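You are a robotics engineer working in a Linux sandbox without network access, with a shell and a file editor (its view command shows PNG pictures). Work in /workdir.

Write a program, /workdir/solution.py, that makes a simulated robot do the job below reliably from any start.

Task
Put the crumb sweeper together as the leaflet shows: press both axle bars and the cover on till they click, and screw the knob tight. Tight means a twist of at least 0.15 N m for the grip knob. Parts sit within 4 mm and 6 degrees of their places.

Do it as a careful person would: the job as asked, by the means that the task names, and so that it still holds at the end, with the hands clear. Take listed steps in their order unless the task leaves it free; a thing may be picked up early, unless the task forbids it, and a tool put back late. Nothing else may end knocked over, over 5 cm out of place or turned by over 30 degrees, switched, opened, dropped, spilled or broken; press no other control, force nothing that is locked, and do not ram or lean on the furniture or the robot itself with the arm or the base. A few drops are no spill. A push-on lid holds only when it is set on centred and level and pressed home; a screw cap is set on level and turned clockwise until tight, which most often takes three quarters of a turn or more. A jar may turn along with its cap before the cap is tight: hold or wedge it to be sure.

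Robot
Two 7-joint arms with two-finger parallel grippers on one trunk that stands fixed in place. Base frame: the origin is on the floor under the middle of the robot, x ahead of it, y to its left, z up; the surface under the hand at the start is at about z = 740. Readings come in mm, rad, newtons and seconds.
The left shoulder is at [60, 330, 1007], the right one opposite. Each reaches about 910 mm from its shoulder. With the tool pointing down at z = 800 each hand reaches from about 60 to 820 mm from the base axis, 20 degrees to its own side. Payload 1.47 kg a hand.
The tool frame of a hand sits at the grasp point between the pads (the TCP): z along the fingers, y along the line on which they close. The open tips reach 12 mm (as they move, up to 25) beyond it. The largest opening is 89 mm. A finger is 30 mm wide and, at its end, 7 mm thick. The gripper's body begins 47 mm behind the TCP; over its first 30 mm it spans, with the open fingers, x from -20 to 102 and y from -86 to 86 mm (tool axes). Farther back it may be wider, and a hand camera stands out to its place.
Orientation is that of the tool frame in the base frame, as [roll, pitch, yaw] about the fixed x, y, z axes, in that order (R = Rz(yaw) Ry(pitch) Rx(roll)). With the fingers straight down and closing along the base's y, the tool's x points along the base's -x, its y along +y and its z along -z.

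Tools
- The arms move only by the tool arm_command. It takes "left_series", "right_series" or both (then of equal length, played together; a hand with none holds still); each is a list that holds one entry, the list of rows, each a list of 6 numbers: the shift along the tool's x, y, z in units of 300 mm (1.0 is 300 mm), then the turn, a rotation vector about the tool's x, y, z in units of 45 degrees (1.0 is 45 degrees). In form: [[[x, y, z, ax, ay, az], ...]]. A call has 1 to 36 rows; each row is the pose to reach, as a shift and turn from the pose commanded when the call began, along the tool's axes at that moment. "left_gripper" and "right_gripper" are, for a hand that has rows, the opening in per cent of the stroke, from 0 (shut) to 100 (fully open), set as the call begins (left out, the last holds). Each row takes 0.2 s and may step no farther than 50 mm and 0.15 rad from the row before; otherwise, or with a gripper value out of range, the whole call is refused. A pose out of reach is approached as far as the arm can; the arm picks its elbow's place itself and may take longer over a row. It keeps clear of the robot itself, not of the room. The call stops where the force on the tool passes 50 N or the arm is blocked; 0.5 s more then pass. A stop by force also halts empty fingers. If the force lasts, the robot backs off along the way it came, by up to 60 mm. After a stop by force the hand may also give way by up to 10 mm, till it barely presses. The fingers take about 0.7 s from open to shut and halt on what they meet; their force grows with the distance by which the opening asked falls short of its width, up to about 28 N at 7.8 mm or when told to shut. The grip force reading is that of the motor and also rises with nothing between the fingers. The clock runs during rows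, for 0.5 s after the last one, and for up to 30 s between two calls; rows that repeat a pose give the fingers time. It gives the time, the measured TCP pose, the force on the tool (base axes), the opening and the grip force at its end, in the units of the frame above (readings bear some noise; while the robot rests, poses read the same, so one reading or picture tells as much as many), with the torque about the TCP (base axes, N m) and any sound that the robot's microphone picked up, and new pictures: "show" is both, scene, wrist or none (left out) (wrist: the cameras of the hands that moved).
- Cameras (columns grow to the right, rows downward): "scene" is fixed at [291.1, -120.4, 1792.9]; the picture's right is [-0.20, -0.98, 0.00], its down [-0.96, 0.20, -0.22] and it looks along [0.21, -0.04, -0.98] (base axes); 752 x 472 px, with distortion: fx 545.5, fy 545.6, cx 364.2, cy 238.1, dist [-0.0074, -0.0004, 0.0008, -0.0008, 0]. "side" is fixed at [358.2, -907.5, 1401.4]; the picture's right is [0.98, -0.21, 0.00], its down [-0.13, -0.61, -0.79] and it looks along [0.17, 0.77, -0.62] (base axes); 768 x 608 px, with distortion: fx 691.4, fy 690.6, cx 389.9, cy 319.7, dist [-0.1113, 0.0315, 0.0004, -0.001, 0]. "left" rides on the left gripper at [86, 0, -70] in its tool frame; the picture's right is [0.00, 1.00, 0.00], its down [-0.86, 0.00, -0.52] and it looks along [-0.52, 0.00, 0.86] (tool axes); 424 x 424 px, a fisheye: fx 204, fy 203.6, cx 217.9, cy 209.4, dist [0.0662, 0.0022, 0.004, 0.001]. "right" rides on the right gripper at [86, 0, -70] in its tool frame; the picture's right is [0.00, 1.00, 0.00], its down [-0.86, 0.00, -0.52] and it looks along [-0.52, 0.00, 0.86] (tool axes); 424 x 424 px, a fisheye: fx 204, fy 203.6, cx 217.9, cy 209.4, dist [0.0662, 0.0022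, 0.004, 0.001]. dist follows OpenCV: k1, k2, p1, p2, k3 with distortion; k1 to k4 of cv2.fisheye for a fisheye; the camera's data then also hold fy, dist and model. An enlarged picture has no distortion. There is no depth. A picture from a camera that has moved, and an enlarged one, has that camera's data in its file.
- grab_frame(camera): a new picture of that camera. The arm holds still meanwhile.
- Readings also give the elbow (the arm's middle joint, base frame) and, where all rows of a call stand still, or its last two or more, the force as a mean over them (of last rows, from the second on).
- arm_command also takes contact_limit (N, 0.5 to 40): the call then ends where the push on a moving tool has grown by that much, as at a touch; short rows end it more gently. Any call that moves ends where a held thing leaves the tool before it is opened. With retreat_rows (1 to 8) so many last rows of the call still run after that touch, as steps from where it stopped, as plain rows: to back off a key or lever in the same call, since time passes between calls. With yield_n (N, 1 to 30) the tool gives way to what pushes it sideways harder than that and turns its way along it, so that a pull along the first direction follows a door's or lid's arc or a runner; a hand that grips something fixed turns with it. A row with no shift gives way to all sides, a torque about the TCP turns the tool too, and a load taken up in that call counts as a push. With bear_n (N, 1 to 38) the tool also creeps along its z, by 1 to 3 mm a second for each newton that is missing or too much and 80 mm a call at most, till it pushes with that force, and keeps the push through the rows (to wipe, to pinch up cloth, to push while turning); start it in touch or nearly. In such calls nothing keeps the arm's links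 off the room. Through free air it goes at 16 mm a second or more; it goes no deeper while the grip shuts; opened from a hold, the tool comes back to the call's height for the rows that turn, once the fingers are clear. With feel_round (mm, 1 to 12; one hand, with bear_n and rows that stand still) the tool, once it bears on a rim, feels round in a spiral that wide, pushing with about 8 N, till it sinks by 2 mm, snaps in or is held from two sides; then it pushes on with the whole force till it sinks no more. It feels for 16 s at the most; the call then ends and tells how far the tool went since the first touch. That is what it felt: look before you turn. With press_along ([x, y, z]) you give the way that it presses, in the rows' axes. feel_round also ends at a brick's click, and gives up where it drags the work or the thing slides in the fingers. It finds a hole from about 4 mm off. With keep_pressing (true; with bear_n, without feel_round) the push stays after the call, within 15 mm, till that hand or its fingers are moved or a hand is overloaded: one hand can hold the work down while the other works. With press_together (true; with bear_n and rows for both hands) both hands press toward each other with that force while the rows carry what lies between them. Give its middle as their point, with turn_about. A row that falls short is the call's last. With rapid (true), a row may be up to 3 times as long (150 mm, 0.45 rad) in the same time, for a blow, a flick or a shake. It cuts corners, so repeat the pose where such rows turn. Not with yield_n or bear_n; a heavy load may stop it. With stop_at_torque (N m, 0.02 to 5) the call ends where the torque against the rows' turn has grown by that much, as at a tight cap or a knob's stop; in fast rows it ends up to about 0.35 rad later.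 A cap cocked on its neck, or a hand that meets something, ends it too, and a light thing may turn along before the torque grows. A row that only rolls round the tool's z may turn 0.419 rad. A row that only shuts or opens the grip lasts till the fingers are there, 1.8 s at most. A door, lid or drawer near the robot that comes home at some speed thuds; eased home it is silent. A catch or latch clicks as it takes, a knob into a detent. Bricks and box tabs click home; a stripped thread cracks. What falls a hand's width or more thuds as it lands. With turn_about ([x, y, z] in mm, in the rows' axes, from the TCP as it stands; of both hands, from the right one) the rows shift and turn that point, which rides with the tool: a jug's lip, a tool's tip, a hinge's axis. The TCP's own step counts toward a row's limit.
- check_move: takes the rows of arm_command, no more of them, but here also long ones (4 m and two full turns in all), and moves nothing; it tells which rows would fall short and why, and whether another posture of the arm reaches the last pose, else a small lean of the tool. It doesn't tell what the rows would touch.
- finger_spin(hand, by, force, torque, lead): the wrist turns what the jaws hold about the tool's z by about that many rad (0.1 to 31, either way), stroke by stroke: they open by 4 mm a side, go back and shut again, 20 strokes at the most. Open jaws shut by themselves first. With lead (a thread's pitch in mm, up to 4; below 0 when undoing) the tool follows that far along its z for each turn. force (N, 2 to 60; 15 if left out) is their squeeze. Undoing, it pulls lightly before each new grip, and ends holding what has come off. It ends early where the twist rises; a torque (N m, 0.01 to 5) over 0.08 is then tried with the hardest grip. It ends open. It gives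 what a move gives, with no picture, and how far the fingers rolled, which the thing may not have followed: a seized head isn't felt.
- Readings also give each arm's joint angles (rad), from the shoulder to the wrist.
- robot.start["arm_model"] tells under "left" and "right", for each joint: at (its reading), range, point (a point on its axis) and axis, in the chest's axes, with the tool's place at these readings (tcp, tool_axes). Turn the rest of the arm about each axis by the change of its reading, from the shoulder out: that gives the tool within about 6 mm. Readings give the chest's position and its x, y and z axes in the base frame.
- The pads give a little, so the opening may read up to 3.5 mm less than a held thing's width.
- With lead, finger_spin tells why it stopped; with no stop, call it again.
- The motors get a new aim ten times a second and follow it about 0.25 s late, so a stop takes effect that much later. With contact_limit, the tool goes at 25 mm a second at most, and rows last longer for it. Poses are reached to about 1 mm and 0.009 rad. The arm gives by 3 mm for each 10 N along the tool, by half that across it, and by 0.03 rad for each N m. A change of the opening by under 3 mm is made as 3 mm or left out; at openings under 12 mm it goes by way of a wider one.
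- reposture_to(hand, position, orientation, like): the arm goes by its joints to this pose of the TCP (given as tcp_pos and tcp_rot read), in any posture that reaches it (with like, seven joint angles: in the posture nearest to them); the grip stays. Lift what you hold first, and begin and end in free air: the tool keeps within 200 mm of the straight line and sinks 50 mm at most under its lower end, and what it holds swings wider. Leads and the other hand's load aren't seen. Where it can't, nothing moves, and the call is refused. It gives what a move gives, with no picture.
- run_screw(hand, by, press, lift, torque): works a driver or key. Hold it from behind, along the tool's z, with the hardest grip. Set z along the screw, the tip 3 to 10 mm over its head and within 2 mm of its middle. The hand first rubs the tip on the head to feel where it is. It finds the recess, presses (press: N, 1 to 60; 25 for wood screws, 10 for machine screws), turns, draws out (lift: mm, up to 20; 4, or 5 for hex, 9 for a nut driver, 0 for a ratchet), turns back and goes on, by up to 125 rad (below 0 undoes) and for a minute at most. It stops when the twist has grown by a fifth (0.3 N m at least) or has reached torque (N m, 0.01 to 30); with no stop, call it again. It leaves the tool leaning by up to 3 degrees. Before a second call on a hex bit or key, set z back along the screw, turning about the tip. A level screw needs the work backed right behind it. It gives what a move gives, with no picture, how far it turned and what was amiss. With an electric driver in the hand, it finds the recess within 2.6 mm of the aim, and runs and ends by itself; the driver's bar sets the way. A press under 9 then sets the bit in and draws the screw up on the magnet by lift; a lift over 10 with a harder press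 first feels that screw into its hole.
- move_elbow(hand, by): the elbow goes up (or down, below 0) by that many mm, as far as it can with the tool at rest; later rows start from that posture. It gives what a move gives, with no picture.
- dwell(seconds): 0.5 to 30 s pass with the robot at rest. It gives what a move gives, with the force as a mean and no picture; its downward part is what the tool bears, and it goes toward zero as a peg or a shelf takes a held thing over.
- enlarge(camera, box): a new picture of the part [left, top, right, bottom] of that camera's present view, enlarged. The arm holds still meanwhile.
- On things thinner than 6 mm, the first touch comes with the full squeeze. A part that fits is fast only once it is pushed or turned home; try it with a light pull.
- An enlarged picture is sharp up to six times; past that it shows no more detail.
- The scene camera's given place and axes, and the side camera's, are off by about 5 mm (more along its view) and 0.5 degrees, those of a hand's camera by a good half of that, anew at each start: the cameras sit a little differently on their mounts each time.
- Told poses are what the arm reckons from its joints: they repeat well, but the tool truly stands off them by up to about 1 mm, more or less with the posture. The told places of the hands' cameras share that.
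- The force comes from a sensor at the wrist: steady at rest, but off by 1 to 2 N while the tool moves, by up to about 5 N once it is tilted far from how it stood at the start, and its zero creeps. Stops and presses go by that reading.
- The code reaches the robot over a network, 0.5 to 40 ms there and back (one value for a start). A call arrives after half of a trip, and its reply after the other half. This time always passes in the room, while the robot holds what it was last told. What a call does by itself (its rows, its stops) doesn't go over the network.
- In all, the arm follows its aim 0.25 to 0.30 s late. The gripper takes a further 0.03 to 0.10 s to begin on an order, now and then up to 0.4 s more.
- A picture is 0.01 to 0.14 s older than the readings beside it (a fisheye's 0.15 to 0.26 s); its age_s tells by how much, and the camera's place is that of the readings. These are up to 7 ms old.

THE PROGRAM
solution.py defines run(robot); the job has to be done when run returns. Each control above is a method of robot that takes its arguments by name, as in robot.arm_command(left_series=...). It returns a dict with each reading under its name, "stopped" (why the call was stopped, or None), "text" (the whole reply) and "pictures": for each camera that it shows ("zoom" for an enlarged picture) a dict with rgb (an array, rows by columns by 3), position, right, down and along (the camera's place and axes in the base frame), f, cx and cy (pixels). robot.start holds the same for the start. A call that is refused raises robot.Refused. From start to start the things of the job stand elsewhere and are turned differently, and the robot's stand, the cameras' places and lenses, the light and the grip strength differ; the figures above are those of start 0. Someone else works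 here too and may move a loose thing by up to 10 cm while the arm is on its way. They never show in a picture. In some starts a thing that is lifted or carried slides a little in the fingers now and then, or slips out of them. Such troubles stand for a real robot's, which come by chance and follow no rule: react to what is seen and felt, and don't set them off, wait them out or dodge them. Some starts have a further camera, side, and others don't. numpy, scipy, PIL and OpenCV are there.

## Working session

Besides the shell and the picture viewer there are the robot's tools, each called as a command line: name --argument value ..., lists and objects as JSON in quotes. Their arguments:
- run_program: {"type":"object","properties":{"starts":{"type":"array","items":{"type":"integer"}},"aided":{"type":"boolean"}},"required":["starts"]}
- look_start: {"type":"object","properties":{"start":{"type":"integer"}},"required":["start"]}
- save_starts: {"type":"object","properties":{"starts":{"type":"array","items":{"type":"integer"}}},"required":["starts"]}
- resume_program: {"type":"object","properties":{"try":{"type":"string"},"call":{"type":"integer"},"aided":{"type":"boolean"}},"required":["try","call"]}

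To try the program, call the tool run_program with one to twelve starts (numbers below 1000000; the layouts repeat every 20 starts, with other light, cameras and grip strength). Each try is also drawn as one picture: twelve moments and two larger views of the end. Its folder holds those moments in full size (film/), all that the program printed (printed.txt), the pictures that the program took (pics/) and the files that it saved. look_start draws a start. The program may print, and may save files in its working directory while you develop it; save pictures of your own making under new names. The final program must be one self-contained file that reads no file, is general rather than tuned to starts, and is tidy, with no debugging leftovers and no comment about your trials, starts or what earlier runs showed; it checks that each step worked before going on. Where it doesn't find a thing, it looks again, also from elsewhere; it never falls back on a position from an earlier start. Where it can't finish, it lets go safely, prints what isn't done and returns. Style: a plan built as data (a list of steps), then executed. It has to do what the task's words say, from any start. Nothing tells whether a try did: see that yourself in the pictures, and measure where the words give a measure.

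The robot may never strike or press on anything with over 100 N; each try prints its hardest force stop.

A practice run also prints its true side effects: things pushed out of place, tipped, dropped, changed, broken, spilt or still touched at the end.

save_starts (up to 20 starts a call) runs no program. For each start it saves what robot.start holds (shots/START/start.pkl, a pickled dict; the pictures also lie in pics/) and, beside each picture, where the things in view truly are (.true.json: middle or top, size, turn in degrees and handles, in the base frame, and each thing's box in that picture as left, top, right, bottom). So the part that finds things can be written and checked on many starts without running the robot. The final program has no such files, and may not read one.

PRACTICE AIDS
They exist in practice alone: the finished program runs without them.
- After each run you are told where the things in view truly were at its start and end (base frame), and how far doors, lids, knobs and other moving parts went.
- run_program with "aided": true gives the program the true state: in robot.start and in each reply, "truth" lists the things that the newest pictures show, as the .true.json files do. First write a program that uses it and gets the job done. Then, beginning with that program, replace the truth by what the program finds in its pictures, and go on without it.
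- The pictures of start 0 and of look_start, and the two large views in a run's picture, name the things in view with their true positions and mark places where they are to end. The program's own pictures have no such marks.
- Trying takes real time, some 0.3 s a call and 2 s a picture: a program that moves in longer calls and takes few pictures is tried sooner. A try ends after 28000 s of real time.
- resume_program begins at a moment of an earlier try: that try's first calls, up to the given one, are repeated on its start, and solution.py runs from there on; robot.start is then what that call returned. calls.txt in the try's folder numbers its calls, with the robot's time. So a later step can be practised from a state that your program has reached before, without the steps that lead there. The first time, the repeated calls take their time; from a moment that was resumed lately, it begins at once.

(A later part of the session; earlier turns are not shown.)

run_program --starts '[233,234,235,236,237,238,239,240,241,242,243,244]'

```text
start 233: the program ran to its end; ended at 574 s after 356 calls; force stops 0; side effects: none; picture: runs/044_start233/film.png
truly, at the start (base frame, mm): sweeper chassis middle [525.0, -20.0, 754.0], turned -84.0 degrees; wheel axle middle [516.0, 130.0, 749.0], turned 91.0 degrees; brush roller middle [648.0, -29.0, 752.0], turned -113.0 degrees; crumb pan middle [523.0, 317.0, 752.0], turned 47.0 degrees; wheel axle middle [460.0, 164.0, 749.0], turned 89.0 degrees; brush roller middle [674.0, 161.0, 752.0], turned -76.0 degrees; crumb pan middle [672.0, 66.0, 752.0], turned 143.0 degrees; brush comb middle [684.0, 264.0, 751.0], turned 171.0 degrees; axle bar middle [441.0, -92.0, 745.0], turned -86.0 degrees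; axle bar middle [387.0, 8.0, 745.0], turned -94.0 degrees; sweeper cover middle [626.0, -332.0, 762.0], turned 103.0 degrees; grip knob middle [419.0, -238.0, 757.0], turned 25.0 degrees; leaflet middle [836.0, -189.0, 873.0], turned -91.0 degrees
truly, at the end (base frame, mm): sweeper chassis middle [533.0, -21.0, 754.0], turned -83.0 degrees; wheel axle middle [542.0, -98.0, 749.0], turned 97.0 degrees; brush roller middle [534.0, -40.0, 752.0], turned -82.0 degrees; crumb pan middle [525.0, 27.0, 755.0], turned 97.0 degrees; wheel axle middle [522.0, 55.0, 749.0], turned 97.0 degrees; brush roller middle [529.0, -2.0, 752.0], turned -82.0 degrees; crumb pan middle [538.0, -71.0, 755.0], turned 97.0 degrees; brush comb middle [532.0, -21.0, 758.0], turned 97.0 degrees; axle bar middle [492.0, -27.0, 765.0], turned -83.0 degrees; axle bar middle [573.0, -16.0, 765.0], turned -83.0 degrees; sweeper cover middle [533.0, -21.0, 778.0], turned 97.0 degrees; grip knob middle [533.0, -21.0, 806.0], turned 84.0 degrees; toothpick pot middle [430.0, 815.0, 770.0], turned -90.0 degrees; tasting cup middle [405.0, -840.0, 757.0], turned -90.0 degrees; white dish middle [635.0, 745.0, 748.0], turned -90.0 degrees; funnel lid middle [495.0, -850.0, 748.0], turned -90.0 degrees
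The sweeper is put together and its knob is tight.

start 234: the program ran to its end; ended at 675 s after 393 calls; force stops 1, the hardest at 50 N; side effects: none; picture: runs/044_start234/film.png
truly, at the start (base frame, mm): sweeper chassis middle [540.0, -150.0, 754.0], turned -90.0 degrees; wheel axle middle [506.0, 34.0, 749.0], turned -35.0 degrees; brush roller middle [595.0, 125.0, 752.0], turned -93.0 degrees; crumb pan middle [605.0, 219.0, 752.0], turned 137.0 degrees; wheel axle middle [400.0, -37.0, 749.0], turned 101.0 degrees; brush roller middle [434.0, 141.0, 752.0], turned -166.0 degrees; crumb pan middle [602.0, 29.0, 752.0], turned 81.0 degrees; brush comb middle [401.0, -89.0, 751.0], turned -70.0 degrees; axle bar middle [404.0, -218.0, 745.0], turned 142.0 degrees; axle bar middle [653.0, -216.0, 745.0], turned 118.0 degrees; sweeper cover middle [568.0, -459.0, 762.0], turned -4.0 degrees; grip knob middle [480.0, -334.0, 757.0], turned 33.0 degrees; leaflet middle [874.0, -25.0, 873.0], turned -90.0 degrees
truly, at the end (base frame, mm): sweeper chassis middle [552.0, -148.0, 754.0], turned -88.0 degrees; wheel axle middle [548.0, -72.0, 749.0], turned -88.0 degrees; brush roller middle [552.0, -167.0, 752.0], turned -88.0 degrees; crumb pan middle [554.0, -198.0, 755.0], turned 93.0 degrees; wheel axle middle [555.0, -225.0, 749.0], turned 92.0 degrees; brush roller middle [551.0, -130.0, 752.0], turned 92.0 degrees; crumb pan middle [550.0, -100.0, 755.0], turned 92.0 degrees; brush comb middle [552.0, -148.0, 758.0], turned -87.0 degrees; axle bar middle [511.0, -150.0, 765.0], turned -88.0 degrees; axle bar middle [593.0, -147.0, 765.0], turned -88.0 degrees; sweeper cover middle [552.0, -148.0, 778.0], turned 92.0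 degrees; grip knob middle [552.0, -148.0, 806.0], turned 42.0 degrees; white dish middle [635.0, 645.0, 748.0], turned -90.0 degrees
put in the brush roller: the brush roller has slipped
The sweeper is put together and its knob is tight.

start 235: the program ran to its end; ended at 566 s after 360 calls; force stops 0; side effects: none; picture: runs/044_start235/film.png
truly, at the start (base frame, mm): sweeper chassis middle [481.0, -105.0, 754.0], turned -91.0 degrees; wheel axle middle [399.0, 52.0, 749.0], turned 26.0 degrees; brush roller middle [658.0, 142.0, 752.0], turned -18.0 degrees; crumb pan middle [604.0, 39.0, 752.0], turned -6.0 degrees; wheel axle middle [555.0, 136.0, 749.0], turned 141.0 degrees; brush roller middle [309.0, 65.0, 752.0], turned -10.0 degrees; crumb pan middle [642.0, -88.0, 752.0], turned -98.0 degrees; brush comb middle [467.0, 179.0, 751.0], turned 159.0 degrees; axle bar middle [399.0, -131.0, 745.0], turned -93.0 degrees; axle bar middle [331.0, -180.0, 745.0], turned -90.0 degrees; sweeper cover middle [559.0, -360.0, 762.0], turned -24.0 degrees; grip knob middle [637.0, -191.0, 757.0], turned 107.0 degrees; leaflet middle [839.0, -172.0, 873.0], turned -85.0 degrees
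truly, at the end (base frame, mm): sweeper chassis middle [490.0, -102.0, 754.0], turned -91.0 degrees; wheel axle middle [492.0, -25.0, 749.0], turned 89.0 degrees; brush roller middle [489.0, -121.0, 752.0], turned -91.0 degrees; crumb pan middle [491.0, -54.0, 755.0], turned 89.0 degrees; wheel axle middle [489.0, -179.0, 749.0], turned 89.0 degrees; brush roller middle [490.0, -84.0, 752.0], turned 89.0 degrees; crumb pan middle [488.0, -152.0, 755.0], turned -91.0 degrees; brush comb middle [490.0, -102.0, 758.0], turned 89.0 degrees; axle bar middle [449.0, -101.0, 765.0], turned -91.0 degrees; axle bar middle [531.0, -103.0, 765.0], turned -91.0 degrees; sweeper cover middle [490.0, -102.0, 778.0], turned -91.0 degrees; grip knob middle [490.0, -102.0, 806.0], turned 154.0 degrees; toothpick pot middle [380.0, 715.0, 770.0], turned -90.0 degrees; white dish middle [585.0, 645.0, 748.0], turned -90.0 degrees; vinegar cruet middle [510.0, 795.0, 783.0], turned -90.0 degrees
put in the cover: the cover is not where it was
The sweeper is put together and its knob is tight.

start 236: the program ran to its end; ended at 589 s after 363 calls; force stops 0; side effects: none; picture: runs/044_start236/film.png
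truly, at the start (base frame, mm): sweeper chassis middle [574.0, 1.0, 754.0], turned 162.0 degrees; wheel axle middle [264.0, -39.0, 749.0], turned 41.0 degrees; brush roller middle [503.0, 110.0, 752.0], turned -86.0 degrees; crumb pan middle [436.0, 294.0, 752.0], turned -113.0 degrees; wheel axle middle [540.0, 323.0, 749.0], turned 28.0 degrees; brush roller middle [657.0, 249.0, 752.0], turned -35.0 degrees; crumb pan middle [400.0, 72.0, 752.0], turned -96.0 degrees; brush comb middle [369.0, 144.0, 751.0], turned -94.0 degrees; axle bar middle [331.0, -20.0, 745.0], turned -90.0 degrees; axle bar middle [392.0, -110.0, 745.0], turned -101.0 degrees; sweeper cover middle [556.0, -220.0, 762.0], turned 139.0 degrees; grip knob middle [358.0, -373.0, 757.0], turned 23.0 degrees; leaflet middle [802.0, -90.0, 873.0], turned -89.0 degrees
truly, at the end (base frame, mm): sweeper chassis middle [576.0, 0.0, 754.0], turned 163.0 degrees; wheel axle middle [502.0, 23.0, 749.0], turned -17.0 degrees; brush roller middle [557.0, 5.0, 752.0], turned 163.0 degrees; crumb pan middle [529.0, 15.0, 755.0], turned 163.0 degrees; wheel axle middle [650.0, -24.0, 749.0], turned -17.0 degrees; brush roller middle [594.0, -5.0, 752.0], turned 163.0 degrees; crumb pan middle [624.0, -15.0, 755.0], turned 163.0 degrees; brush comb middle [576.0, 0.0, 758.0], turned 162.0 degrees; axle bar middle [564.0, -39.0, 765.0], turned -17.0 degrees; axle bar middle [588.0, 39.0, 765.0], turned -17.0 degrees; sweeper cover middle [576.0, 0.0, 778.0], turned 163.0 degrees; grip knob middle [576.0, 0.0, 806.0], turned 54.0 degrees; white dish middle [535.0, 745.0, 748.0], turned -90.0 degrees; toothpick pot middle [330.0, 815.0, 770.0], turned -90.0 degrees; tasting cup middle [305.0, -840.0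, 757.0], turned -90.0 degrees; funnel lid middle [395.0, -850.0, 748.0], turned -90.0 degrees
The sweeper is put together and its knob is tight.

start 237: the program ran to its end; ended at 591 s after 361 calls; force stops 0; side effects: none; picture: runs/044_start237/film.png
truly, at the start (base frame, mm): sweeper chassis middle [419.0, -79.0, 754.0], turned 0.0 degrees; wheel axle middle [369.0, 9.0, 749.0], turned -97.0 degrees; brush roller middle [632.0, -83.0, 752.0], turned -81.0 degrees; crumb pan middle [669.0, 186.0, 752.0], turned -123.0 degrees; wheel axle middle [320.0, 115.0, 749.0], turned 169.0 degrees; brush roller middle [501.0, 63.0, 752.0], turned -122.0 degrees; crumb pan middle [612.0, 60.0, 752.0], turned -91.0 degrees; brush comb middle [403.0, 204.0, 751.0], turned 107.0 degrees; axle bar middle [440.0, -294.0, 745.0], turned 45.0 degrees; axle bar middle [298.0, -82.0, 745.0], turned 91.0 degrees; sweeper cover middle [630.0, -405.0, 762.0], turned -98.0 degrees; grip knob middle [551.0, -219.0, 757.0], turned -168.0 degrees
truly, at the end (base frame, mm): sweeper chassis middle [426.0, -78.0, 754.0], turned 1.0 degrees; wheel axle middle [504.0, -76.0, 749.0], turned -179.0 degrees; brush roller middle [407.0, -79.0, 752.0], turned 2.0 degrees; crumb pan middle [377.0, -80.0, 755.0], turned -179.0 degrees; wheel axle middle [349.0, -80.0, 749.0], turned -179.0 degrees; brush roller middle [445.0, -78.0, 752.0], turned -179.0 degrees; crumb pan middle [475.0, -78.0, 755.0], turned 1.0 degrees; brush comb middle [426.0, -79.0, 758.0], turned -179.0 degrees; axle bar middle [427.0, -119.0, 765.0], turned 1.0 degrees; axle bar middle [425.0, -37.0, 765.0], turned -179.0 degrees; sweeper cover middle [426.0, -78.0, 778.0], turned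 1.0 degrees; grip knob middle [426.0, -78.0, 806.0], turned -116.0 degrees; toothpick pot middle [380.0, 715.0, 770.0], turned -90.0 degrees; white dish middle [585.0, 645.0, 748.0], turned -90.0 degrees; vinegar cruet middle [510.0, 795.0, 783.0], turned -90.0 degrees
The sweeper is put together and its knob is tight.

start 238: the program ran to its end; ended at 582 s after 366 calls; force stops 0; side effects: none; picture: runs/044_start238/film.png
truly, at the start (base frame, mm): sweeper chassis middle [588.0, -9.0, 754.0], turned 90.0 degrees; wheel axle middle [515.0, 366.0, 749.0], turned -129.0 degrees; brush roller middle [627.0, 151.0, 752.0], turned 69.0 degrees; crumb pan middle [344.0, 190.0, 752.0], turned -25.0 degrees; wheel axle middle [417.0, 270.0, 749.0], turned -90.0 degrees; brush roller middle [628.0, 253.0, 752.0], turned -25.0 degrees; crumb pan middle [402.0, 86.0, 752.0], turned -56.0 degrees; brush comb middle [519.0, 136.0, 751.0], turned -2.0 degrees; axle bar middle [399.0, -101.0, 745.0], turned -91.0 degrees; axle bar middle [317.0, -74.0, 745.0], turned 97.0 degrees; sweeper cover middle [572.0, -243.0, 762.0], turned 10.0 degrees; grip knob middle [487.0, 20.0, 757.0], turned 122.0 degrees
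truly, at the end (base frame, mm): sweeper chassis middle [597.0, -7.0, 754.0], turned 87.0 degrees; wheel axle middle [592.0, -84.0, 749.0], turned -94.0 degrees; brush roller middle [598.0, 11.0, 752.0], turned 87.0 degrees; crumb pan middle [594.0, -57.0, 755.0], turned 87.0 degrees; wheel axle middle [601.0, 70.0, 749.0], turned -94.0 degrees; brush roller middle [596.0, -26.0, 752.0], turned -93.0 degrees; crumb pan middle [601.0, 41.0, 755.0], turned -93.0 degrees; brush comb middle [597.0, -7.0, 758.0], turned 87.0 degrees; axle bar middle [638.0, -10.0, 765.0], turned -93.0 degrees; axle bar middle [557.0, -5.0, 765.0], turned 87.0 degrees; sweeper cover middle [597.0, -7.0, 778.0], turned 87.0 degrees; grip knob middle [597.0, -7.0, 806.0], turned 123.0 degrees; tasting cup middle [355.0, -790.0, 757.0], turned -90.0 degrees; funnel lid middle [445.0, -800.0, 748.0], turned -90.0 degrees; filter disc middle [540.0, -805.0, 767.0], turned -90.0 degrees; toothpick pot middle [380.0, 865.0, 770.0], turned -90.0 degrees
The sweeper is put together and its knob is tight.

start 239: the program ran to its end; ended at 598 s after 370 calls; force stops 0; side effects: none; picture: runs/044_start239/film.png
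truly, at the start (base frame, mm): sweeper chassis middle [564.0, -151.0, 754.0], turned 90.0 degrees; wheel axle middle [256.0, 107.0, 749.0], turned -1.0 degrees; brush roller middle [603.0, 15.0, 752.0], turned -29.0 degrees; crumb pan middle [694.0, 156.0, 752.0], turned 65.0 degrees; wheel axle middle [515.0, 77.0, 749.0], turned 157.0 degrees; brush roller middle [424.0, 225.0, 752.0], turned 83.0 degrees; crumb pan middle [549.0, 176.0, 752.0], turned 34.0 degrees; brush comb middle [395.0, 91.0, 751.0], turned 161.0 degrees; axle bar middle [318.0, -99.0, 745.0], turned -88.0 degrees; axle bar middle [267.0, -90.0, 745.0], turned -103.0 degrees; sweeper cover middle [413.0, -155.0, 762.0], turned 97.0 degrees; grip knob middle [391.0, -372.0, 757.0], turned -2.0 degrees
truly, at the end (base frame, mm): sweeper chassis middle [576.0, -144.0, 754.0], turned 92.0 degrees; wheel axle middle [574.0, -67.0, 749.0], turned -88.0 degrees; brush roller middle [576.0, -125.0, 752.0], turned -88.0 degrees; crumb pan middle [578.0, -193.0, 755.0], turned 92.0 degrees; wheel axle middle [579.0, -221.0, 749.0], turned 92.0 degrees; brush roller middle [577.0, -163.0, 752.0], turned 92.0 degrees; crumb pan middle [574.0, -94.0, 755.0], turned 92.0 degrees; brush comb middle [576.0, -144.0, 758.0], turned 92.0 degrees; axle bar middle [617.0, -142.0, 765.0], turned -88.0 degrees; axle bar middle [535.0, -145.0, 765.0], turned -88.0 degrees; sweeper cover middle [576.0, -144.0, 778.0], turned 92.0 degrees; grip knob middle [576.0, -144.0, 806.0], turned 5.0 degrees; white dish middle [535.0, 745.0, 748.0], turned -90.0 degrees; toothpick pot middle [330.0, 815.0, 770.0], turned -90.0 degrees; tasting cup middle [305.0, -840.0, 757.0], turned -90.0 degrees; funnel lid middle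 [395.0, -850.0, 748.0], turned -90.0 degrees
The sweeper is put together and its knob is tight.

start 240: the program ran to its end; ended at 588 s after 359 calls; force stops 0; side effects: none; picture: runs/044_start240/film.png
truly, at the start (base frame, mm): sweeper chassis middle [493.0, -165.0, 754.0], turned -91.0 degrees; wheel axle middle [690.0, 103.0, 749.0], turned -71.0 degrees; brush roller middle [585.0, -147.0, 752.0], turned 24.0 degrees; crumb pan middle [665.0, -33.0, 752.0], turned 97.0 degrees; wheel axle middle [425.0, 76.0, 749.0], turned 136.0 degrees; brush roller middle [350.0, -64.0, 752.0], turned 148.0 degrees; crumb pan middle [471.0, -18.0, 752.0], turned 61.0 degrees; brush comb middle [436.0, 179.0, 751.0], turned 179.0 degrees; axle bar middle [397.0, -250.0, 745.0], turned -95.0 degrees; axle bar middle [673.0, -215.0, 745.0], turned -84.0 degrees; sweeper cover middle [571.0, -444.0, 762.0], turned 131.0 degrees; grip knob middle [332.0, -155.0, 757.0], turned 62.0 degrees
truly, at the end (base frame, mm): sweeper chassis middle [499.0, -162.0, 754.0], turned -87.0 degrees; wheel axle middle [504.0, -239.0, 749.0], turned -87.0 degrees; brush roller middle [501.0, -181.0, 752.0], turned 93.0 degrees; crumb pan middle [502.0, -212.0, 755.0], turned 93.0 degrees; wheel axle middle [495.0, -85.0, 749.0], turned 93.0 degrees; brush roller middle [498.0, -143.0, 752.0], turned -87.0 degrees; crumb pan middle [497.0, -113.0, 755.0], turned 93.0 degrees; brush comb middle [499.0, -162.0, 758.0], turned 93.0 degrees; axle bar middle [458.0, -164.0, 765.0], turned -87.0 degrees; axle bar middle [540.0, -160.0, 765.0], turned -87.0 degrees; sweeper cover middle [499.0, -162.0, 778.0], turned 93.0 degrees; grip knob middle [499.0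, -162.0, 806.0], turned 24.0 degrees; toothpick pot middle [380.0, 665.0, 770.0], turned -90.0 degrees; soy sauce cruet middle [420.0, 750.0, 783.0], turned -90.0 degrees; white dish middle [585.0, 595.0, 748.0], turned -90.0 degrees; vinegar cruet middle [510.0, 745.0, 783.0], turned -90.0 degrees
The sweeper is put together and its knob is tight.

start 241: the program ran to its end; ended at 526 s after 293 calls; force stops 0; side effects: none; picture: runs/044_start241/film.png
truly, at the start (base frame, mm): sweeper chassis middle [415.0, -49.0, 754.0], turned -71.0 degrees; wheel axle middle [458.0, 155.0, 749.0], turned 63.0 degrees; brush roller middle [295.0, 134.0, 752.0], turned -39.0 degrees; crumb pan middle [556.0, 88.0, 752.0], turned 75.0 degrees; wheel axle middle [551.0, -114.0, 749.0], turned 31.0 degrees; brush roller middle [245.0, -43.0, 752.0], turned -4.0 degrees; crumb pan middle [576.0, 221.0, 752.0], turned -24.0 degrees; brush comb middle [342.0, 218.0, 751.0], turned -96.0 degrees; axle bar middle [610.0, -135.0, 745.0], turned 85.0 degrees; axle bar middle [295.0, -39.0, 745.0], turned -95.0 degrees; sweeper cover middle [513.0, -357.0, 762.0], turned -42.0 degrees; grip knob middle [342.0, -320.0, 757.0], turned -69.0 degrees; leaflet middle [787.0, -132.0, 873.0], turned -91.0 degrees
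truly, at the end (base frame, mm): sweeper chassis middle [418.0, -54.0, 754.0], turned -71.0 degrees; wheel axle middle [393.0, 19.0, 749.0], turned 109.0 degrees; brush roller middle [424.0, -72.0, 752.0], turned 109.0 degrees; crumb pan middle [402.0, -7.0, 755.0], turned 109.0 degrees; wheel axle middle [442.0, -127.0, 749.0], turned 109.0 degrees; brush roller middle [412.0, -35.0, 752.0], turned 109.0 degrees; crumb pan middle [433.0, -101.0, 755.0], turned -70.0 degrees; brush comb middle [418.0, -54.0, 758.0], turned -71.0 degrees; axle bar middle [653.0, -178.0, 745.0], turned 85.0 degrees; axle bar middle [379.0, -67.0, 765.0], turned -71.0 degrees; sweeper cover middle [513.0, -357.0, 762.0], turned -42.0 degrees; grip knob middle [342.0, -320.0, 757.0], turned -69.0 degrees; white dish middle [535.0, 695.0, 748.0], turned -90.0 degrees; tasting cup middle [305.0, -890.0, 757.0], turned -90.0 degrees
put in the axle bar: the axle bar is not where it was
put in the axle bar: the axle bar has slipped
put in the axle bar: the fingers have missed the axle bar
put in the axle bar: the fingers have missed the axle bar
put in the axle bar: the fingers have missed the axle bar
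put in the axle bar: the fingers have missed the axle bar
put in the axle bar: the fingers have missed the axle bar
put in the axle bar: the fingers have missed the axle bar
put in the axle bar: the fingers have missed the axle bar
Not done: put in the axle bar, press home the axle bar, put in the cover, press home the cover, set on the grip knob, tighten the grip knob

start 242: the program ran to its end; ended at 580 s after 360 calls; force stops 0; side effects: none; picture: runs/044_start242/film.png
truly, at the start (base frame, mm): sweeper chassis middle [495.0, 13.0, 754.0], turned -88.0 degrees; wheel axle middle [615.0, -41.0, 749.0], turned -54.0 degrees; brush roller middle [349.0, 329.0, 752.0], turned -109.0 degrees; crumb pan middle [632.0, 275.0, 752.0], turned -97.0 degrees; wheel axle middle [353.0, 255.0, 749.0], turned -118.0 degrees; brush roller middle [632.0, 42.0, 752.0], turned 85.0 degrees; crumb pan middle [461.0, 224.0, 752.0], turned -24.0 degrees; brush comb middle [445.0, 320.0, 751.0], turned 159.0 degrees; axle bar middle [289.0, 39.0, 745.0], turned -82.0 degrees; axle bar middle [343.0, 35.0, 745.0], turned -96.0 degrees; sweeper cover middle [498.0, -217.0, 762.0], turned 173.0 degrees; grip knob middle [323.0, -194.0, 757.0], turned -155.0 degrees
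truly, at the end (base frame, mm): sweeper chassis middle [506.0, 8.0, 754.0], turned -88.0 degrees; brush roller middle [505.0, 27.0, 752.0], turned -88.0 degrees; wheel axle middle [503.0, 85.0, 749.0], turned -88.0 degrees; axle bar middle [465.0, 6.0, 765.0], turned -88.0 degrees; axle bar middle [547.0, 9.0, 765.0], turned -88.0 degrees; sweeper cover middle [506.0, 8.0, 778.0], turned -88.0 degrees; grip knob middle [506.0, 8.0, 806.0], turned -151.0 degrees; tasting cup middle [355.0, -790.0, 757.0], turned -90.0 degrees; funnel lid middle [445.0, -800.0, 748.0], turned -90.0 degrees; toothpick pot middle [380.0, 865.0, 770.0], turned -90.0 degrees; tasting cup middle [355.0, -865.0, 757.0], turned -90.0 degrees; white dish middle [585.0, 795.0, 748.0], turned -90.0 degrees
The sweeper is put together and its knob is tight.

start 243: the program ran to its end; ended at 610 s after 373 calls; force stops 0; side effects: none; picture: runs/044_start243/film.png
truly, at the start (base frame, mm): sweeper chassis middle [529.0, -31.0, 754.0], turned -23.0 degrees; wheel axle middle [444.0, 115.0, 749.0], turned -111.0 degrees; brush roller middle [406.0, 213.0, 752.0], turned 38.0 degrees; crumb pan middle [701.0, 230.0, 752.0], turned 83.0 degrees; wheel axle middle [553.0, 301.0, 749.0], turned 178.0 degrees; brush roller middle [733.0, 64.0, 752.0], turned -15.0 degrees; crumb pan middle [706.0, -66.0, 752.0], turned -164.0 degrees; brush comb middle [672.0, 74.0, 751.0], turned -168.0 degrees; axle bar middle [373.0, -215.0, 745.0], turned 91.0 degrees; axle bar middle [335.0, 85.0, 745.0], turned 96.0 degrees; sweeper cover middle [553.0, -375.0, 762.0], turned 69.0 degrees; grip knob middle [596.0, -194.0, 757.0], turned 94.0 degrees
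truly, at the end (base frame, mm): sweeper chassis middle [534.0, -22.0, 754.0], turned -28.0 degrees; wheel axle middle [466.0, 15.0, 749.0], turned 152.0 degrees; brush roller middle [517.0, -14.0, 752.0], turned -28.0 degrees; crumb pan middle [491.0, 1.0, 755.0], turned -28.0 degrees; wheel axle middle [602.0, -59.0, 749.0], turned 152.0 degrees; brush roller middle [551.0, -32.0, 752.0], turned -28.0 degrees; crumb pan middle [579.0, -46.0, 755.0], turned 152.0 degrees; brush comb middle [534.0, -22.0, 758.0], turned 152.0 degrees; axle bar middle [554.0, 14.0, 765.0], turned -28.0 degrees; axle bar middle [515.0, -58.0, 765.0], turned -28.0 degrees; sweeper cover middle [534.0, -22.0, 778.0], turned 152.0 degrees; grip knob middle [534.0, -22.0, 806.0], turned 110.0 degrees; toothpick pot middle [430.0, 815.0, 770.0], turned -90.0 degrees; tasting cup middle [405.0, -840.0, 757.0], turned -90.0 degrees; white dish middle [635.0, 745.0, 748.0], turned -90.0 degrees; funnel lid middle [495.0, -850.0, 748.0], turned -90.0 degrees
The sweeper is put together and its knob is tight.

start 244: the program ran to its end; ended at 640 s after 389 calls; force stops 0; side effects: none; picture: runs/044_start244/film.png
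truly, at the start (base frame, mm): sweeper chassis middle [506.0, -28.0, 754.0], turned -111.0 degrees; wheel axle middle [482.0, 149.0, 749.0], turned -10.0 degrees; brush roller middle [370.0, -216.0, 752.0], turned 159.0 degrees; crumb pan middle [695.0, 201.0, 752.0], turned 34.0 degrees; wheel axle middle [385.0, 251.0, 749.0], turned -20.0 degrees; brush roller middle [557.0, 235.0, 752.0], turned 84.0 degrees; crumb pan middle [625.0, 126.0, 752.0], turned -17.0 degrees; brush comb middle [507.0, 356.0, 751.0], turned 50.0 degrees; axle bar middle [346.0, 13.0, 745.0], turned 93.0 degrees; axle bar middle [394.0, -20.0, 745.0], turned -81.0 degrees; sweeper cover middle [495.0, -358.0, 762.0], turned 102.0 degrees; grip knob middle [637.0, -88.0, 757.0], turned 135.0 degrees; leaflet middle [834.0, -68.0, 873.0], turned -91.0 degrees
truly, at the end (base frame, mm): sweeper chassis middle [516.0, -22.0, 754.0], turned -111.0 degrees; wheel axle middle [543.0, 50.0, 749.0], turned -111.0 degrees; brush roller middle [522.0, -5.0, 752.0], turned 69.0 degrees; crumb pan middle [499.0, -69.0, 755.0], turned 70.0 degrees; wheel axle middle [487.0, -95.0, 749.0], turned -111.0 degrees; brush roller middle [509.0, -40.0, 752.0], turned 69.0 degrees; crumb pan middle [533.0, 23.0, 755.0], turned 70.0 degrees; brush comb middle [515.0, -22.0, 758.0], turned 70.0 degrees; axle bar middle [554.0, -37.0, 765.0], turned 69.0 degrees; axle bar middle [477.0, -8.0, 765.0], turned -111.0 degrees; sweeper cover middle [516.0, -22.0, 778.0], turned 70.0 degrees; grip knob middle [516.0, -22.0, 806.0], turned 118.0 degrees; toothpick pot middle [430.0, 815.0, 770.0], turned -90.0 degrees; tasting cup middle [405.0, -840.0, 757.0], turned -90.0 degrees; white dish middle [635.0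, 745.0, 748.0], turned -90.0 degrees; soy sauce cruet middle [470.0, 900.0, 783.0], turned -90.0 degrees
put in the comb: the sweeper is not where it was
The sweeper is put together and its knob is tight.
```

```bash
cd /workdir; n=$(grep -n "not where" runs/044_start241/log.txt | head -1 | cut -d: -f1); sed -n "$((n-6)),$((n+52))p" runs/044_start241/log.txt | sed -E 's/ F \[.*\] o / o /' | cut -c1-150; echo; grep -B3 -A2 "passed its" runs/044_start234/log.txt | cut -c1-200; echo; grep -B7 "SETBACK" runs/044_start244/log.txt | cut -c1-150
```

```text
#181 pic right look<sight<pick
      fit look [607.24 -165.35 820.48] yaw 85.24 tilt 0.17 sup 1.00 n 151
      fit fit_on_table [610.17 -135.26 739.98] yaw 85.16 tilt 0.00 sup 1.00 n 222
#182 292s pick<pick<fetch r [609.90 -157.30 784.20] yaw 85.31 tilt 0.15 o 27.8 q7 -1.53
#183 pic right look<sight<pick
      fit fit_on_table [603.27 -128.58 740.00] yaw 80.77 tilt 0.00 sup 0.02 n 356
SETBACK the axle bar is not where it was
#184 298s rise<free_hand<run r [608.90 -156.70 813.90] yaw 85.31 tilt 0.15 o 27.8 q7 -1.51
#185 304s travel<park<use r [377.60 -518.00 999.70] yaw -60.39 tilt 0.25 o 27.8 q7 0.92
SHORT 3.1384709652952623 True
#186 pic scene overviews<find_stray<recover
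#187 pic side overviews<find_stray<recover
#188 310s travel<approach<look_round r [655.10 -265.10 879.60] yaw 85.83 tilt 25.93 o 39.6 q7 -1.78
#189 pic right look<look_round<find_stray
#190 312s travel<approach<look_round r [547.00 -251.20 829.00] yaw 85.83 tilt 25.93 o 39.6 q7 -1.94
#191 pic right look<look_round<find_stray
STRAY axle bar ('up', '[654.90 -197.56 744.93] yaw -96.09 tilt 0.02', 'room 92') truth None
== PICK axle bar right lean 0.15
#192 318s travel<approach<pick r [649.10 -219.00 821.20] yaw 84.22 tilt 8.73 o 27.8 q7 -1.64
#193 pic right look<sight<pick
      fit fit_on_table [655.20 -196.57 739.97] yaw 83.89 tilt 0.02 sup 1.00 n 308
#194 321s pick<pick<fetch r [649.40 -218.40 785.00] yaw 84.22 tilt 8.78 o 27.8 q7 -1.66
#195 pic right look<sight<pick
      fit fit_on_table [654.96 -196.72 739.97] yaw 83.89 tilt 0.01 sup 1.00 n 270
#196 324s pick<pick<fetch r [649.60 -218.70 780.60] yaw 84.22 tilt 8.73 o 27.8 q7 -1.66
#197 325s lower<grasp<pick r [649.70 -218.10 770.60] yaw 84.22 tilt 8.73 o 27.8 q7 -1.67
#198 326s grip<grasp<pick r [649.90 -217.90 771.20] yaw 84.22 tilt 8.78 o 10.4 q7 -1.67
#199 328s grasp<pick<pick r [649.20 -218.60 790.80] yaw 84.22 tilt 8.73 o 10.4 q7 -1.66
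#200 332s travel<convey<set_down r [635.60 -175.00 824.80] yaw 70.47 tilt 7.51 o 0.0 q7 -1.29 STOP row 5 (the held thing left the tool; the commanded 
SHORT 248.9879107113469 False
#201 333s check_hold<convey<set_down r [635.40 -175.20 824.40] yaw 70.47 tilt 7.48 o 0.0 q7 -1.29
SETBACK the axle bar has slipped
#202 334s rise<free_hand<run r [635.70 -174.90 854.50] yaw 70.59 tilt 7.48 o 0.0 q7 -1.27
#203 339s travel<park<use r [379.70 -520.10 1000.30] yaw -59.93 tilt 0.19 o 0.0 q7 0.95
#204 pic scene overviews<find_stray<recover
#205 pic side overviews<find_stray<recover
#206 346s travel<approach<look_round r [658.10 -248.40 876.80] yaw 85.89 tilt 25.81 o 40.0 q7 -1.78
#207 pic right look<look_round<find_stray
#208 348s travel<approach<look_round r [549.60 -234.10 827.70] yaw 85.89 tilt 25.81 o 40.0 q7 -1.87
#209 pic right look<look_round<find_stray
STRAY axle bar ('rolled0', '[657.95 -180.43 744.92] yaw -96.26 tilt 0.01', 'room 107') truth None
#210 353s travel<approach<take_up r [650.60 -182.30 822.80] yaw 84.57 tilt 17.28 o 18.1 q7 -1.60
#211 354s take_up<recover<fetch r [650.90 -182.70 792.20] yaw 84.63 tilt 17.42 o 18.1 q7 -1.65
#212 356s lower<grasp<take_up r [650.80 -182.20 772.80] yaw 84.63 tilt 17.42 o 18.1 q7 -1.68
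#213 357s grip<grasp<take_up r [651.30 -181.90 776.40] yaw 84.57 tilt 17.55 o 0.0 q7 -1.68
#214 359s grip<grasp<take_up r [651.00 -181.80 776.50] yaw 84.57 tilt 17.51 o 18.1 q7 -1.68
SETBACK the fingers have missed the axle bar
#215 360s rise<free_hand<run r [651.10 -182.30 803.10] yaw 84.63 tilt 17.26 o 18.1 q7 -1.65
#216 366s travel<park<use r [379.40 -518.60 1000.70] yaw -60.28 tilt 0.25 o 18.1 q7 0.95
#217 pic scene overviews<find_stray<recover
#218 pic side overviews<find_stray<recover
#219 372s travel<approach<look_round r [658.00 -247.80 876.70] yaw 85.71 tilt 25.75 o 40.0 q7 -1.77
#220 pic right look<look_round<find_stray
#221 374s travel<approach<look_round r [549.70 -233.30 827.70] yaw 86.17 tilt 25.70 o 40.0 q7 -1.86
#222 pic right look<look_round<find_stray
STRAY axle bar ('rolled0', '[657.81 -179.36 744.92] yaw -96.33 tilt 0.02', 'room 107') truth None
#223 380s travel<approach<take_up r [650.50 -181.30 822.40] yaw 84.40 tilt 17.01 o 18.1 q7 -1.60
#224 381s take_up<recover<fetch r [650.80 -181.50 791.10] yaw 84.40 tilt 17.01 o 18.1 q7 -1.65
#225 383s lower<grasp<take_up r [650.60 -181.20 772.60] yaw 84.51 tilt 17.01 o 18.1 q7 -1.68

#261 428s lower<press_home<run r [548.70 -182.60 799.80] yaw 1.26 tilt 0.09 F [0.2 0.  0.7] T [ 0.01  0.02 -0.01] o 0.0 q7 -0.17 STOP row 6 (
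#262 430s bear<press_home<run r [548.90 -182.70 799.70] yaw 1.26 tilt 0.09 F [-1.6 -0.6  5. ] T [0.01 0.06 0.03] o 0.0 q7 -0.17
#263 431s bear<press_home<run r [550.20 -182.50 799.50] yaw 1.26 tilt 0.24 F [-3.1 -0.5 13.9] T [-0.01  0.21  0.01] o 0.0 q7 -0.17
#264 432s bear<press_home<run r [550.50 -182.50 798.90] yaw 1.26 tilt 0.02 F [ 0.5 -0.2  0.3] T [0.02 0.07 0.  ] o 0.0 q7 -0.17 heard: snap STOP row 3 (the force on the tool passed its limit at 50 N (
#265 434s rise<press_home<run r [550.50 -183.10 833.40] yaw 1.26 tilt 0.15 F [ 0.1 -0.2  0.2] T [0.04 0.02 0.  ] o 0.0 q7 -0.14
== PICK grip knob right lean 0

#98 pic left look<measure<put_in
      fit measure_held [0.30 -0.08 -7.42] yaw -0.04 tilt 0.06 sup 0.46 n 78
      fit measure_sweeper [509.19 -22.26 739.34] yaw 69.26 tilt 0.19 sup 0.70 n 1005
#99 172s settle<put_in<lay_in l [509.30 -22.60 809.90] yaw -20.51 tilt 0.21 F [ 0.1 -0.2 -0.2] T [0.02 0.02 0.  ] o 8.2 q7 0.26
#100 174s lower<put_in<lay_in l [508.50 -22.70 789.70] yaw -20.51 tilt 0.21 F [-0.1  0.  -0.2] T [ 0.   -0.03  0.  ] o 8.2 q7 0.26
#101 176s bear<put_in<lay_in l [509.20 -23.10 785.20] yaw -20.51 tilt 0.12 F [-1.8  0.9  6.3] T [ 0.    0.06 -0.01] o 8.2 q7 0.26
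      BEAR comb [-0.83 -0.70 -1.66] yaw -89.81 tilt 0.13 contact [-5.12 -5.86]
SETBACK the sweeper is not where it was
```

```bash
cd /workdir && ls && wc -l src/*.py && cat final.sh mk.sh ed.py
```

```text
cal.pkl
chk156.py
chk199.py
devlib.py
dv.py
dx.py
e1.py
e10.py
e11.py
e12.py
e1_old.py
e2.py
e3.py
e4.py
e5.py
e6.py
e7.py
e8.py
e8b.py
e9.py
ed.py
final.sh
final_v5.py
final_v6.py
m1.py
m10.py
m11.py
m12.py
m13.py
m14.py
m15.py
m156.png
m16.py
m17.py
m18.py
m19.py
m199.png
m2.py
m20.py
m21.py
m22.py
m23.py
m24.py
m25.py
m26.py
m27.py
m28.py
m29.py
m3.py
m30.py
m31.py
m32.py
m33.py
m34.py
m35.py
m36.py
m37.py
m38.py
m4.py
m40.py
m41.py
m42.py
m43.py
m44.py
m45.py
m46.py
m47.py
m48.py
m49.py
m5.py
m6.py
m7.py
m8.py
m9.py
mk.sh
mk1.png
mk2.png
mont.py
mount9.pkl
ortho.py
p40.py
p41.py
p42.py
p43.py
p44.py
p45.py
p46.py
p47.py
pfit.py
pics
runs
shots
sm.py
solution.py
src
src_v1
src_v2
src_v3
src_v4
src_v5
src_v6
src_v6b
start0
tl.py
v
   76 src/a_head.py
  121 src/b_solid.py
  109 src/c_parts.py
  179 src/d_view.py
  135 src/e_find.py
  188 src/f_hand.py
  149 src/g_bench.py
  441 src/h_skills.py
  231 src/h_strays.py
   86 src/i_plan.py
 1715 total
#!/bin/bash
python3 - <<'P'
import glob
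parts=[open(f).read().strip('\n') for f in sorted(glob.glob('/workdir/src/*.py'))]
s='\n\n\n'.join(parts)+'\n'
assert '\n\n\n\n' not in s and max(map(len,s.split('\n')))<=120
open('/workdir/solution.py','w').write(s); exec(compile(s,'solution.py','exec'),{}); print(len(s.split('\n')),'lines')
P
#!/bin/bash
# development build: library parts + logging + experiment
cat src/*.py dx.py "$@" > solution.py; python3 -c "exec(open('solution.py').read())"
def sub(p,old,new,count=1):
    p='/workdir/src/'+p; s=open(p).read(); assert old in s,(p,old); open(p,'w').write(s.replace(old,new,count))
def span(p,a,b,new):
    p='/workdir/src/'+p; s=open(p).read(); i=s.index(a); j=s.index(b,i) if b else len(s); open(p,'w').write(s[:i]+new+s[j:])
```

```bash
cd /workdir && cat src/f_hand.py
```

```text
# ---------------------------------------------------------------- one arm and its hand

STROKE = 89.0
GIVE = 0.55  # how far the commanded pose lies beyond the real one, per newton of push
SHOULDERS = {"left": np.array([60.0, 330.0, 1007.0]), "right": np.array([60.0, -330.0, 1007.0])}
PARKED = {"left": flat(380, 520, 1000, 1.05) @ FINGERS_DOWN, "right": flat(380, -520, 1000, -1.05) @ FINGERS_DOWN}
CAMERA_MOUNT = pose((86, 0, -70), (0, -0.5437, 0)) @ pose(turn=(0, 0, QUARTER))


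class Setback(Exception):
    """This attempt at a step went wrong; the step can be begun again."""


class Undone(Setback):
    """What the step before had done no longer holds."""


def between(A, B, step=45.0, turn=0.14):
    """Evenly spaced poses on the straight way from A to B, B included."""
    shift, spin = B[:3, 3] - A[:3, 3], turn_of(inverse(A) @ B)
    n = max(1, math.ceil(norm(shift) / step), math.ceil(norm(spin) / turn))
    return [pose(shift * i / n) @ A @ pose(turn=spin * i / n) for i in range(1, n + 1)]


def wrist_of(T):
    return carry(T, -247 * EZ)


def bearing(side, T):
    offset = wrist_of(T) - SHOULDERS[side]
    return math.atan2(offset[1], offset[0])


def wrist_turn(side, T):
    """The hand's turn from pointing its camera away from the shoulder; it cannot pass half a turn."""
    return wrap(yaw_of(T) - bearing(side, T))


def spare_reach(side, T):
    """How much farther the arm could stretch at this pose."""
    offset = wrist_of(T) - SHOULDERS[side]
    along = offset @ T[:3, 2]
    return 649 - math.hypot(along, norm(offset - along * T[:3, 2]) - 76)


class Hand:
    def __init__(self, robot, side):
        self.robot, self.side = robot, side
        self.mount, self.mount_support = CAMERA_MOUNT, 0.0
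        self.table_z = TABLE_Z
        self.held, self.easy_joints, self.heard, self.knocked = None, None, [], False
        self.read(robot.start)
        self.aim = self.pose

    def read(self, reply):
        self.pose = np.eye(4)
        self.pose[:3, :3] = Rotation.from_euler("xyz", reply[self.side + "_tcp_rot"]).as_matrix()
        self.pose[:3, 3] = reply[self.side + "_tcp_pos"]
        self.force = np.array(reply[self.side + "_contact_force"], float)
        self.torque = np.array(reply[self.side + "_torque"], float)
        self.opening = reply[self.side + "_opening"]
        self.joints = np.array(reply[self.side + "_joint angles"], float)
        self.elbow = np.array(reply[self.side + "_elbow"], float)
        self.heard += re.findall("snap|pop", str(reply.get("heard")))
        return reply

    def play(self, poses, opening=None, **options):
        """Go through these poses; returns why the arm stopped early, or None."""
        for first in range(0, len(poses), 36):
            batch = poses[first:first + 36]
            steps = [inverse(self.aim) @ T for T in batch]
            rows = [[*map(float, T[:3, 3] / 300), *map(float, turn_of(T) / (math.pi / 4))] for T in steps]
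            arguments = {self.side + "_series": [rows], **options}
            if opening is not None:
                arguments[self.side + "_gripper"] = float(np.clip(100 * opening / STROKE, 0, 100))
            stopped = self.read(self.robot.arm_command(**arguments))["stopped"]
            off = inverse(batch[-1]) @ self.pose
            if stopped or norm(off[:3, 3]) > 2 or norm(turn_of(off)) > 0.03:
                self.aim = self.pose
            else:
                self.aim = batch[-1] @ pose(0.1 * off[:3, 3], 0.1 * turn_of(off))
            if stopped:
                self.knocked |= "passed its limit" in stopped
                return stopped
        return None

    def go(self, T, opening=None, step=45.0, rest=2, **options):
        return self.play(between(self.aim, T, step) + [T] * rest, opening, **options)

    def grip(self, opening):
        self.play([self.aim] * 2, opening)

    def settle(self, T):
        """Go to T as nearly as the arm can; it moves in whole millimetres."""
        self.go(T, step=10)
        miss = (T[:3, 3] - self.pose[:3, 3]) * (1, 1, 0)
        if np.abs(miss).max() > 0.7:
            self.go(pose(np.round(miss) * (np.abs(miss) > 0.7)) @ self.aim)

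    def lower(self, depth, limit=4.0, step=2.5):
        """Go straight down until something is touched; tells whether it was."""
        start = self.aim
        stopped = self.go(raised(start, -depth), step=step, rest=1, contact_limit=limit)
        self.aim = raised(start, self.aim[2, 3] - start[2, 3])
        return bool(stopped)

    def bear(self, force, rows=5):
        """Push along the fingers; returns the point near their tips at which the push is met."""
        start, before, twist = self.aim, self.force, self.torque
        self.play([start] * rows, bear_n=force)
        self.aim = raised(start, self.pose[2, 3] - start[2, 3] - GIVE * max(self.force[2], 0))
        push, tips = self.force - before, carry(self.pose, 28 * EZ)
        moment = 1000 * (self.torque - twist) - np.cross(tips - self.pose[:3, 3], push)
        return tips + np.cross(EZ, moment) / max(push[2], 1.0)

    def roll(self, angle, pace, **options):
        """Turn about the fingers' own axis; clockwise from above is positive."""
        start, turns = self.aim, np.linspace(0, angle, int(abs(angle) / pace) + 2)[1:]
        stopped = self.play([start @ flat(0, 0, 0, turn) for turn in turns], **options)
        if "bear_n" in options and not stopped:
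            self.aim = raised(start @ flat(0, 0, 0, angle), self.pose[2, 3] - start[2, 3] - GIVE * self.force[2])
        return stopped

    def rise(self, height, way=EZ):
        """Go up by so much from where the hand really is, also out of a push."""
        goal = pose(height * way) @ raised(self.aim, self.pose[2, 3] - self.aim[2, 3])
        if "left the tool" in str(self.go(goal, step=15, rest=1)):
            self.go(goal, step=15, rest=1)

    def route(self, T, height, step):
        """Up to `height`, across with the wrist turning the way that it can, and down to T."""
        A, B = (raised(U, max(0, height - U[2, 3])) for U in (self.aim, T))
        actual = self.joints[6] * (1 if self.side == "left" else -1)
        spin = wrist_turn(self.side, B) + bearing(self.side, B) - bearing(self.side, A)
        spin -= actual + wrap(wrist_turn(self.side, A) - actual)
        level = pose(turn=(0, 0, -spin)) @ B
        level[:3, 3] = B[:3, 3]
        n = max(len(between(A, level, step)), math.ceil((abs(spin) + norm(turn_of(inverse(A) @ level))) / 0.14))
        across = []
        for i in range(1, n + 1):
            U = pose(turn=(0, 0, spin * i / n)) @ A @ pose(turn=turn_of(inverse(A) @ level) * i / n)
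            U[:3, 3] = A[:3, 3] + (B[:3, 3] - A[:3, 3]) * i / n
            across.append(U)
        return between(self.aim, A, step) + across + between(B, T, step) + [T] * 2

    def is_at(self, T):
        off = inverse(T) @ self.pose
        return norm(off[:3, 3]) < 10 and norm(turn_of(off)) < 0.1

    def travel(self, T, height, opening=None):
        """Go to T by way of `height`; tells whether the hand got there. After a knock it feels its way."""
        care = {"contact_limit": 14} if self.knocked else {}
        return not self.play(self.route(T, height, 22 if self.held else 45), opening, **care) and self.is_at(T)

    def park(self):
        """Go out of the way; an arm that has wound itself up goes back to its first parked posture."""
        T = PARKED[self.side]
        there = self.is_at(T) or self.travel(T, 920)
        if there and self.easy_joints is None:
            self.easy_joints = self.joints
        if not there or np.abs(self.joints - self.easy_joints).max() > 0.8:
            self.go(raised(levelled(self.aim), max(0, 950 - self.aim[2, 3])) @ FINGERS_DOWN)
            like = {} if self.easy_joints is None else {"like": self.easy_joints.tolist()}
            self.read(self.robot.reposture_to(hand=self.side, position=T[:3, 3].tolist(), **like,
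                                              orientation=Rotation.from_matrix(T[:3, :3]).as_euler("xyz").tolist()))
            self.aim = self.pose
        if not self.is_at(T):
            raise Setback(f"the {self.side} arm does not get out of the way")

    def look(self, calibrate=False):
        """A picture of the hand's camera; the empty fingers in it can tell how the camera is mounted."""
        picture = self.robot.grab_frame(camera=self.side)["pictures"][self.side]
        if calibrate and self.mount_support < 0.9:
            view, fingers = View(picture, self.pose @ CAMERA_MOUNT), finger_solids(self.opening)
            rough = search(view, fingers, self.pose, (10, 8, 10, 0, 0, 0))
            fit = refine(view, fingers, rough, np.array([5, 5, 5, 0.003, 0.003, 0.003]), prior=self.pose)
            if fit.support > self.mount_support:
                self.mount, self.mount_support = inverse(fit.pose) @ view.pose, fit.support
        return View(picture, self.pose @ self.mount, [(finger_solids(self.opening, "unknown"), self.pose)])

    def bulk(self):
        """Rough bodies of the arm, for what it hides from other cameras."""
        bodies = [([box("unknown", (-50, 125), (-90, 90), (-300, 25))], self.pose)]
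        for a, b in ((wrist_of(self.pose), self.elbow), (self.elbow, SHOULDERS[self.side])):
            swing = Rotation.align_vectors([unit(b - a)], [EZ])[0].as_rotvec()
            bodies.append(([turned("unknown", [(-60, 85), (norm(b - a) + 60, 85)], sides=8)], pose(a, swing)))
        return bodies
```

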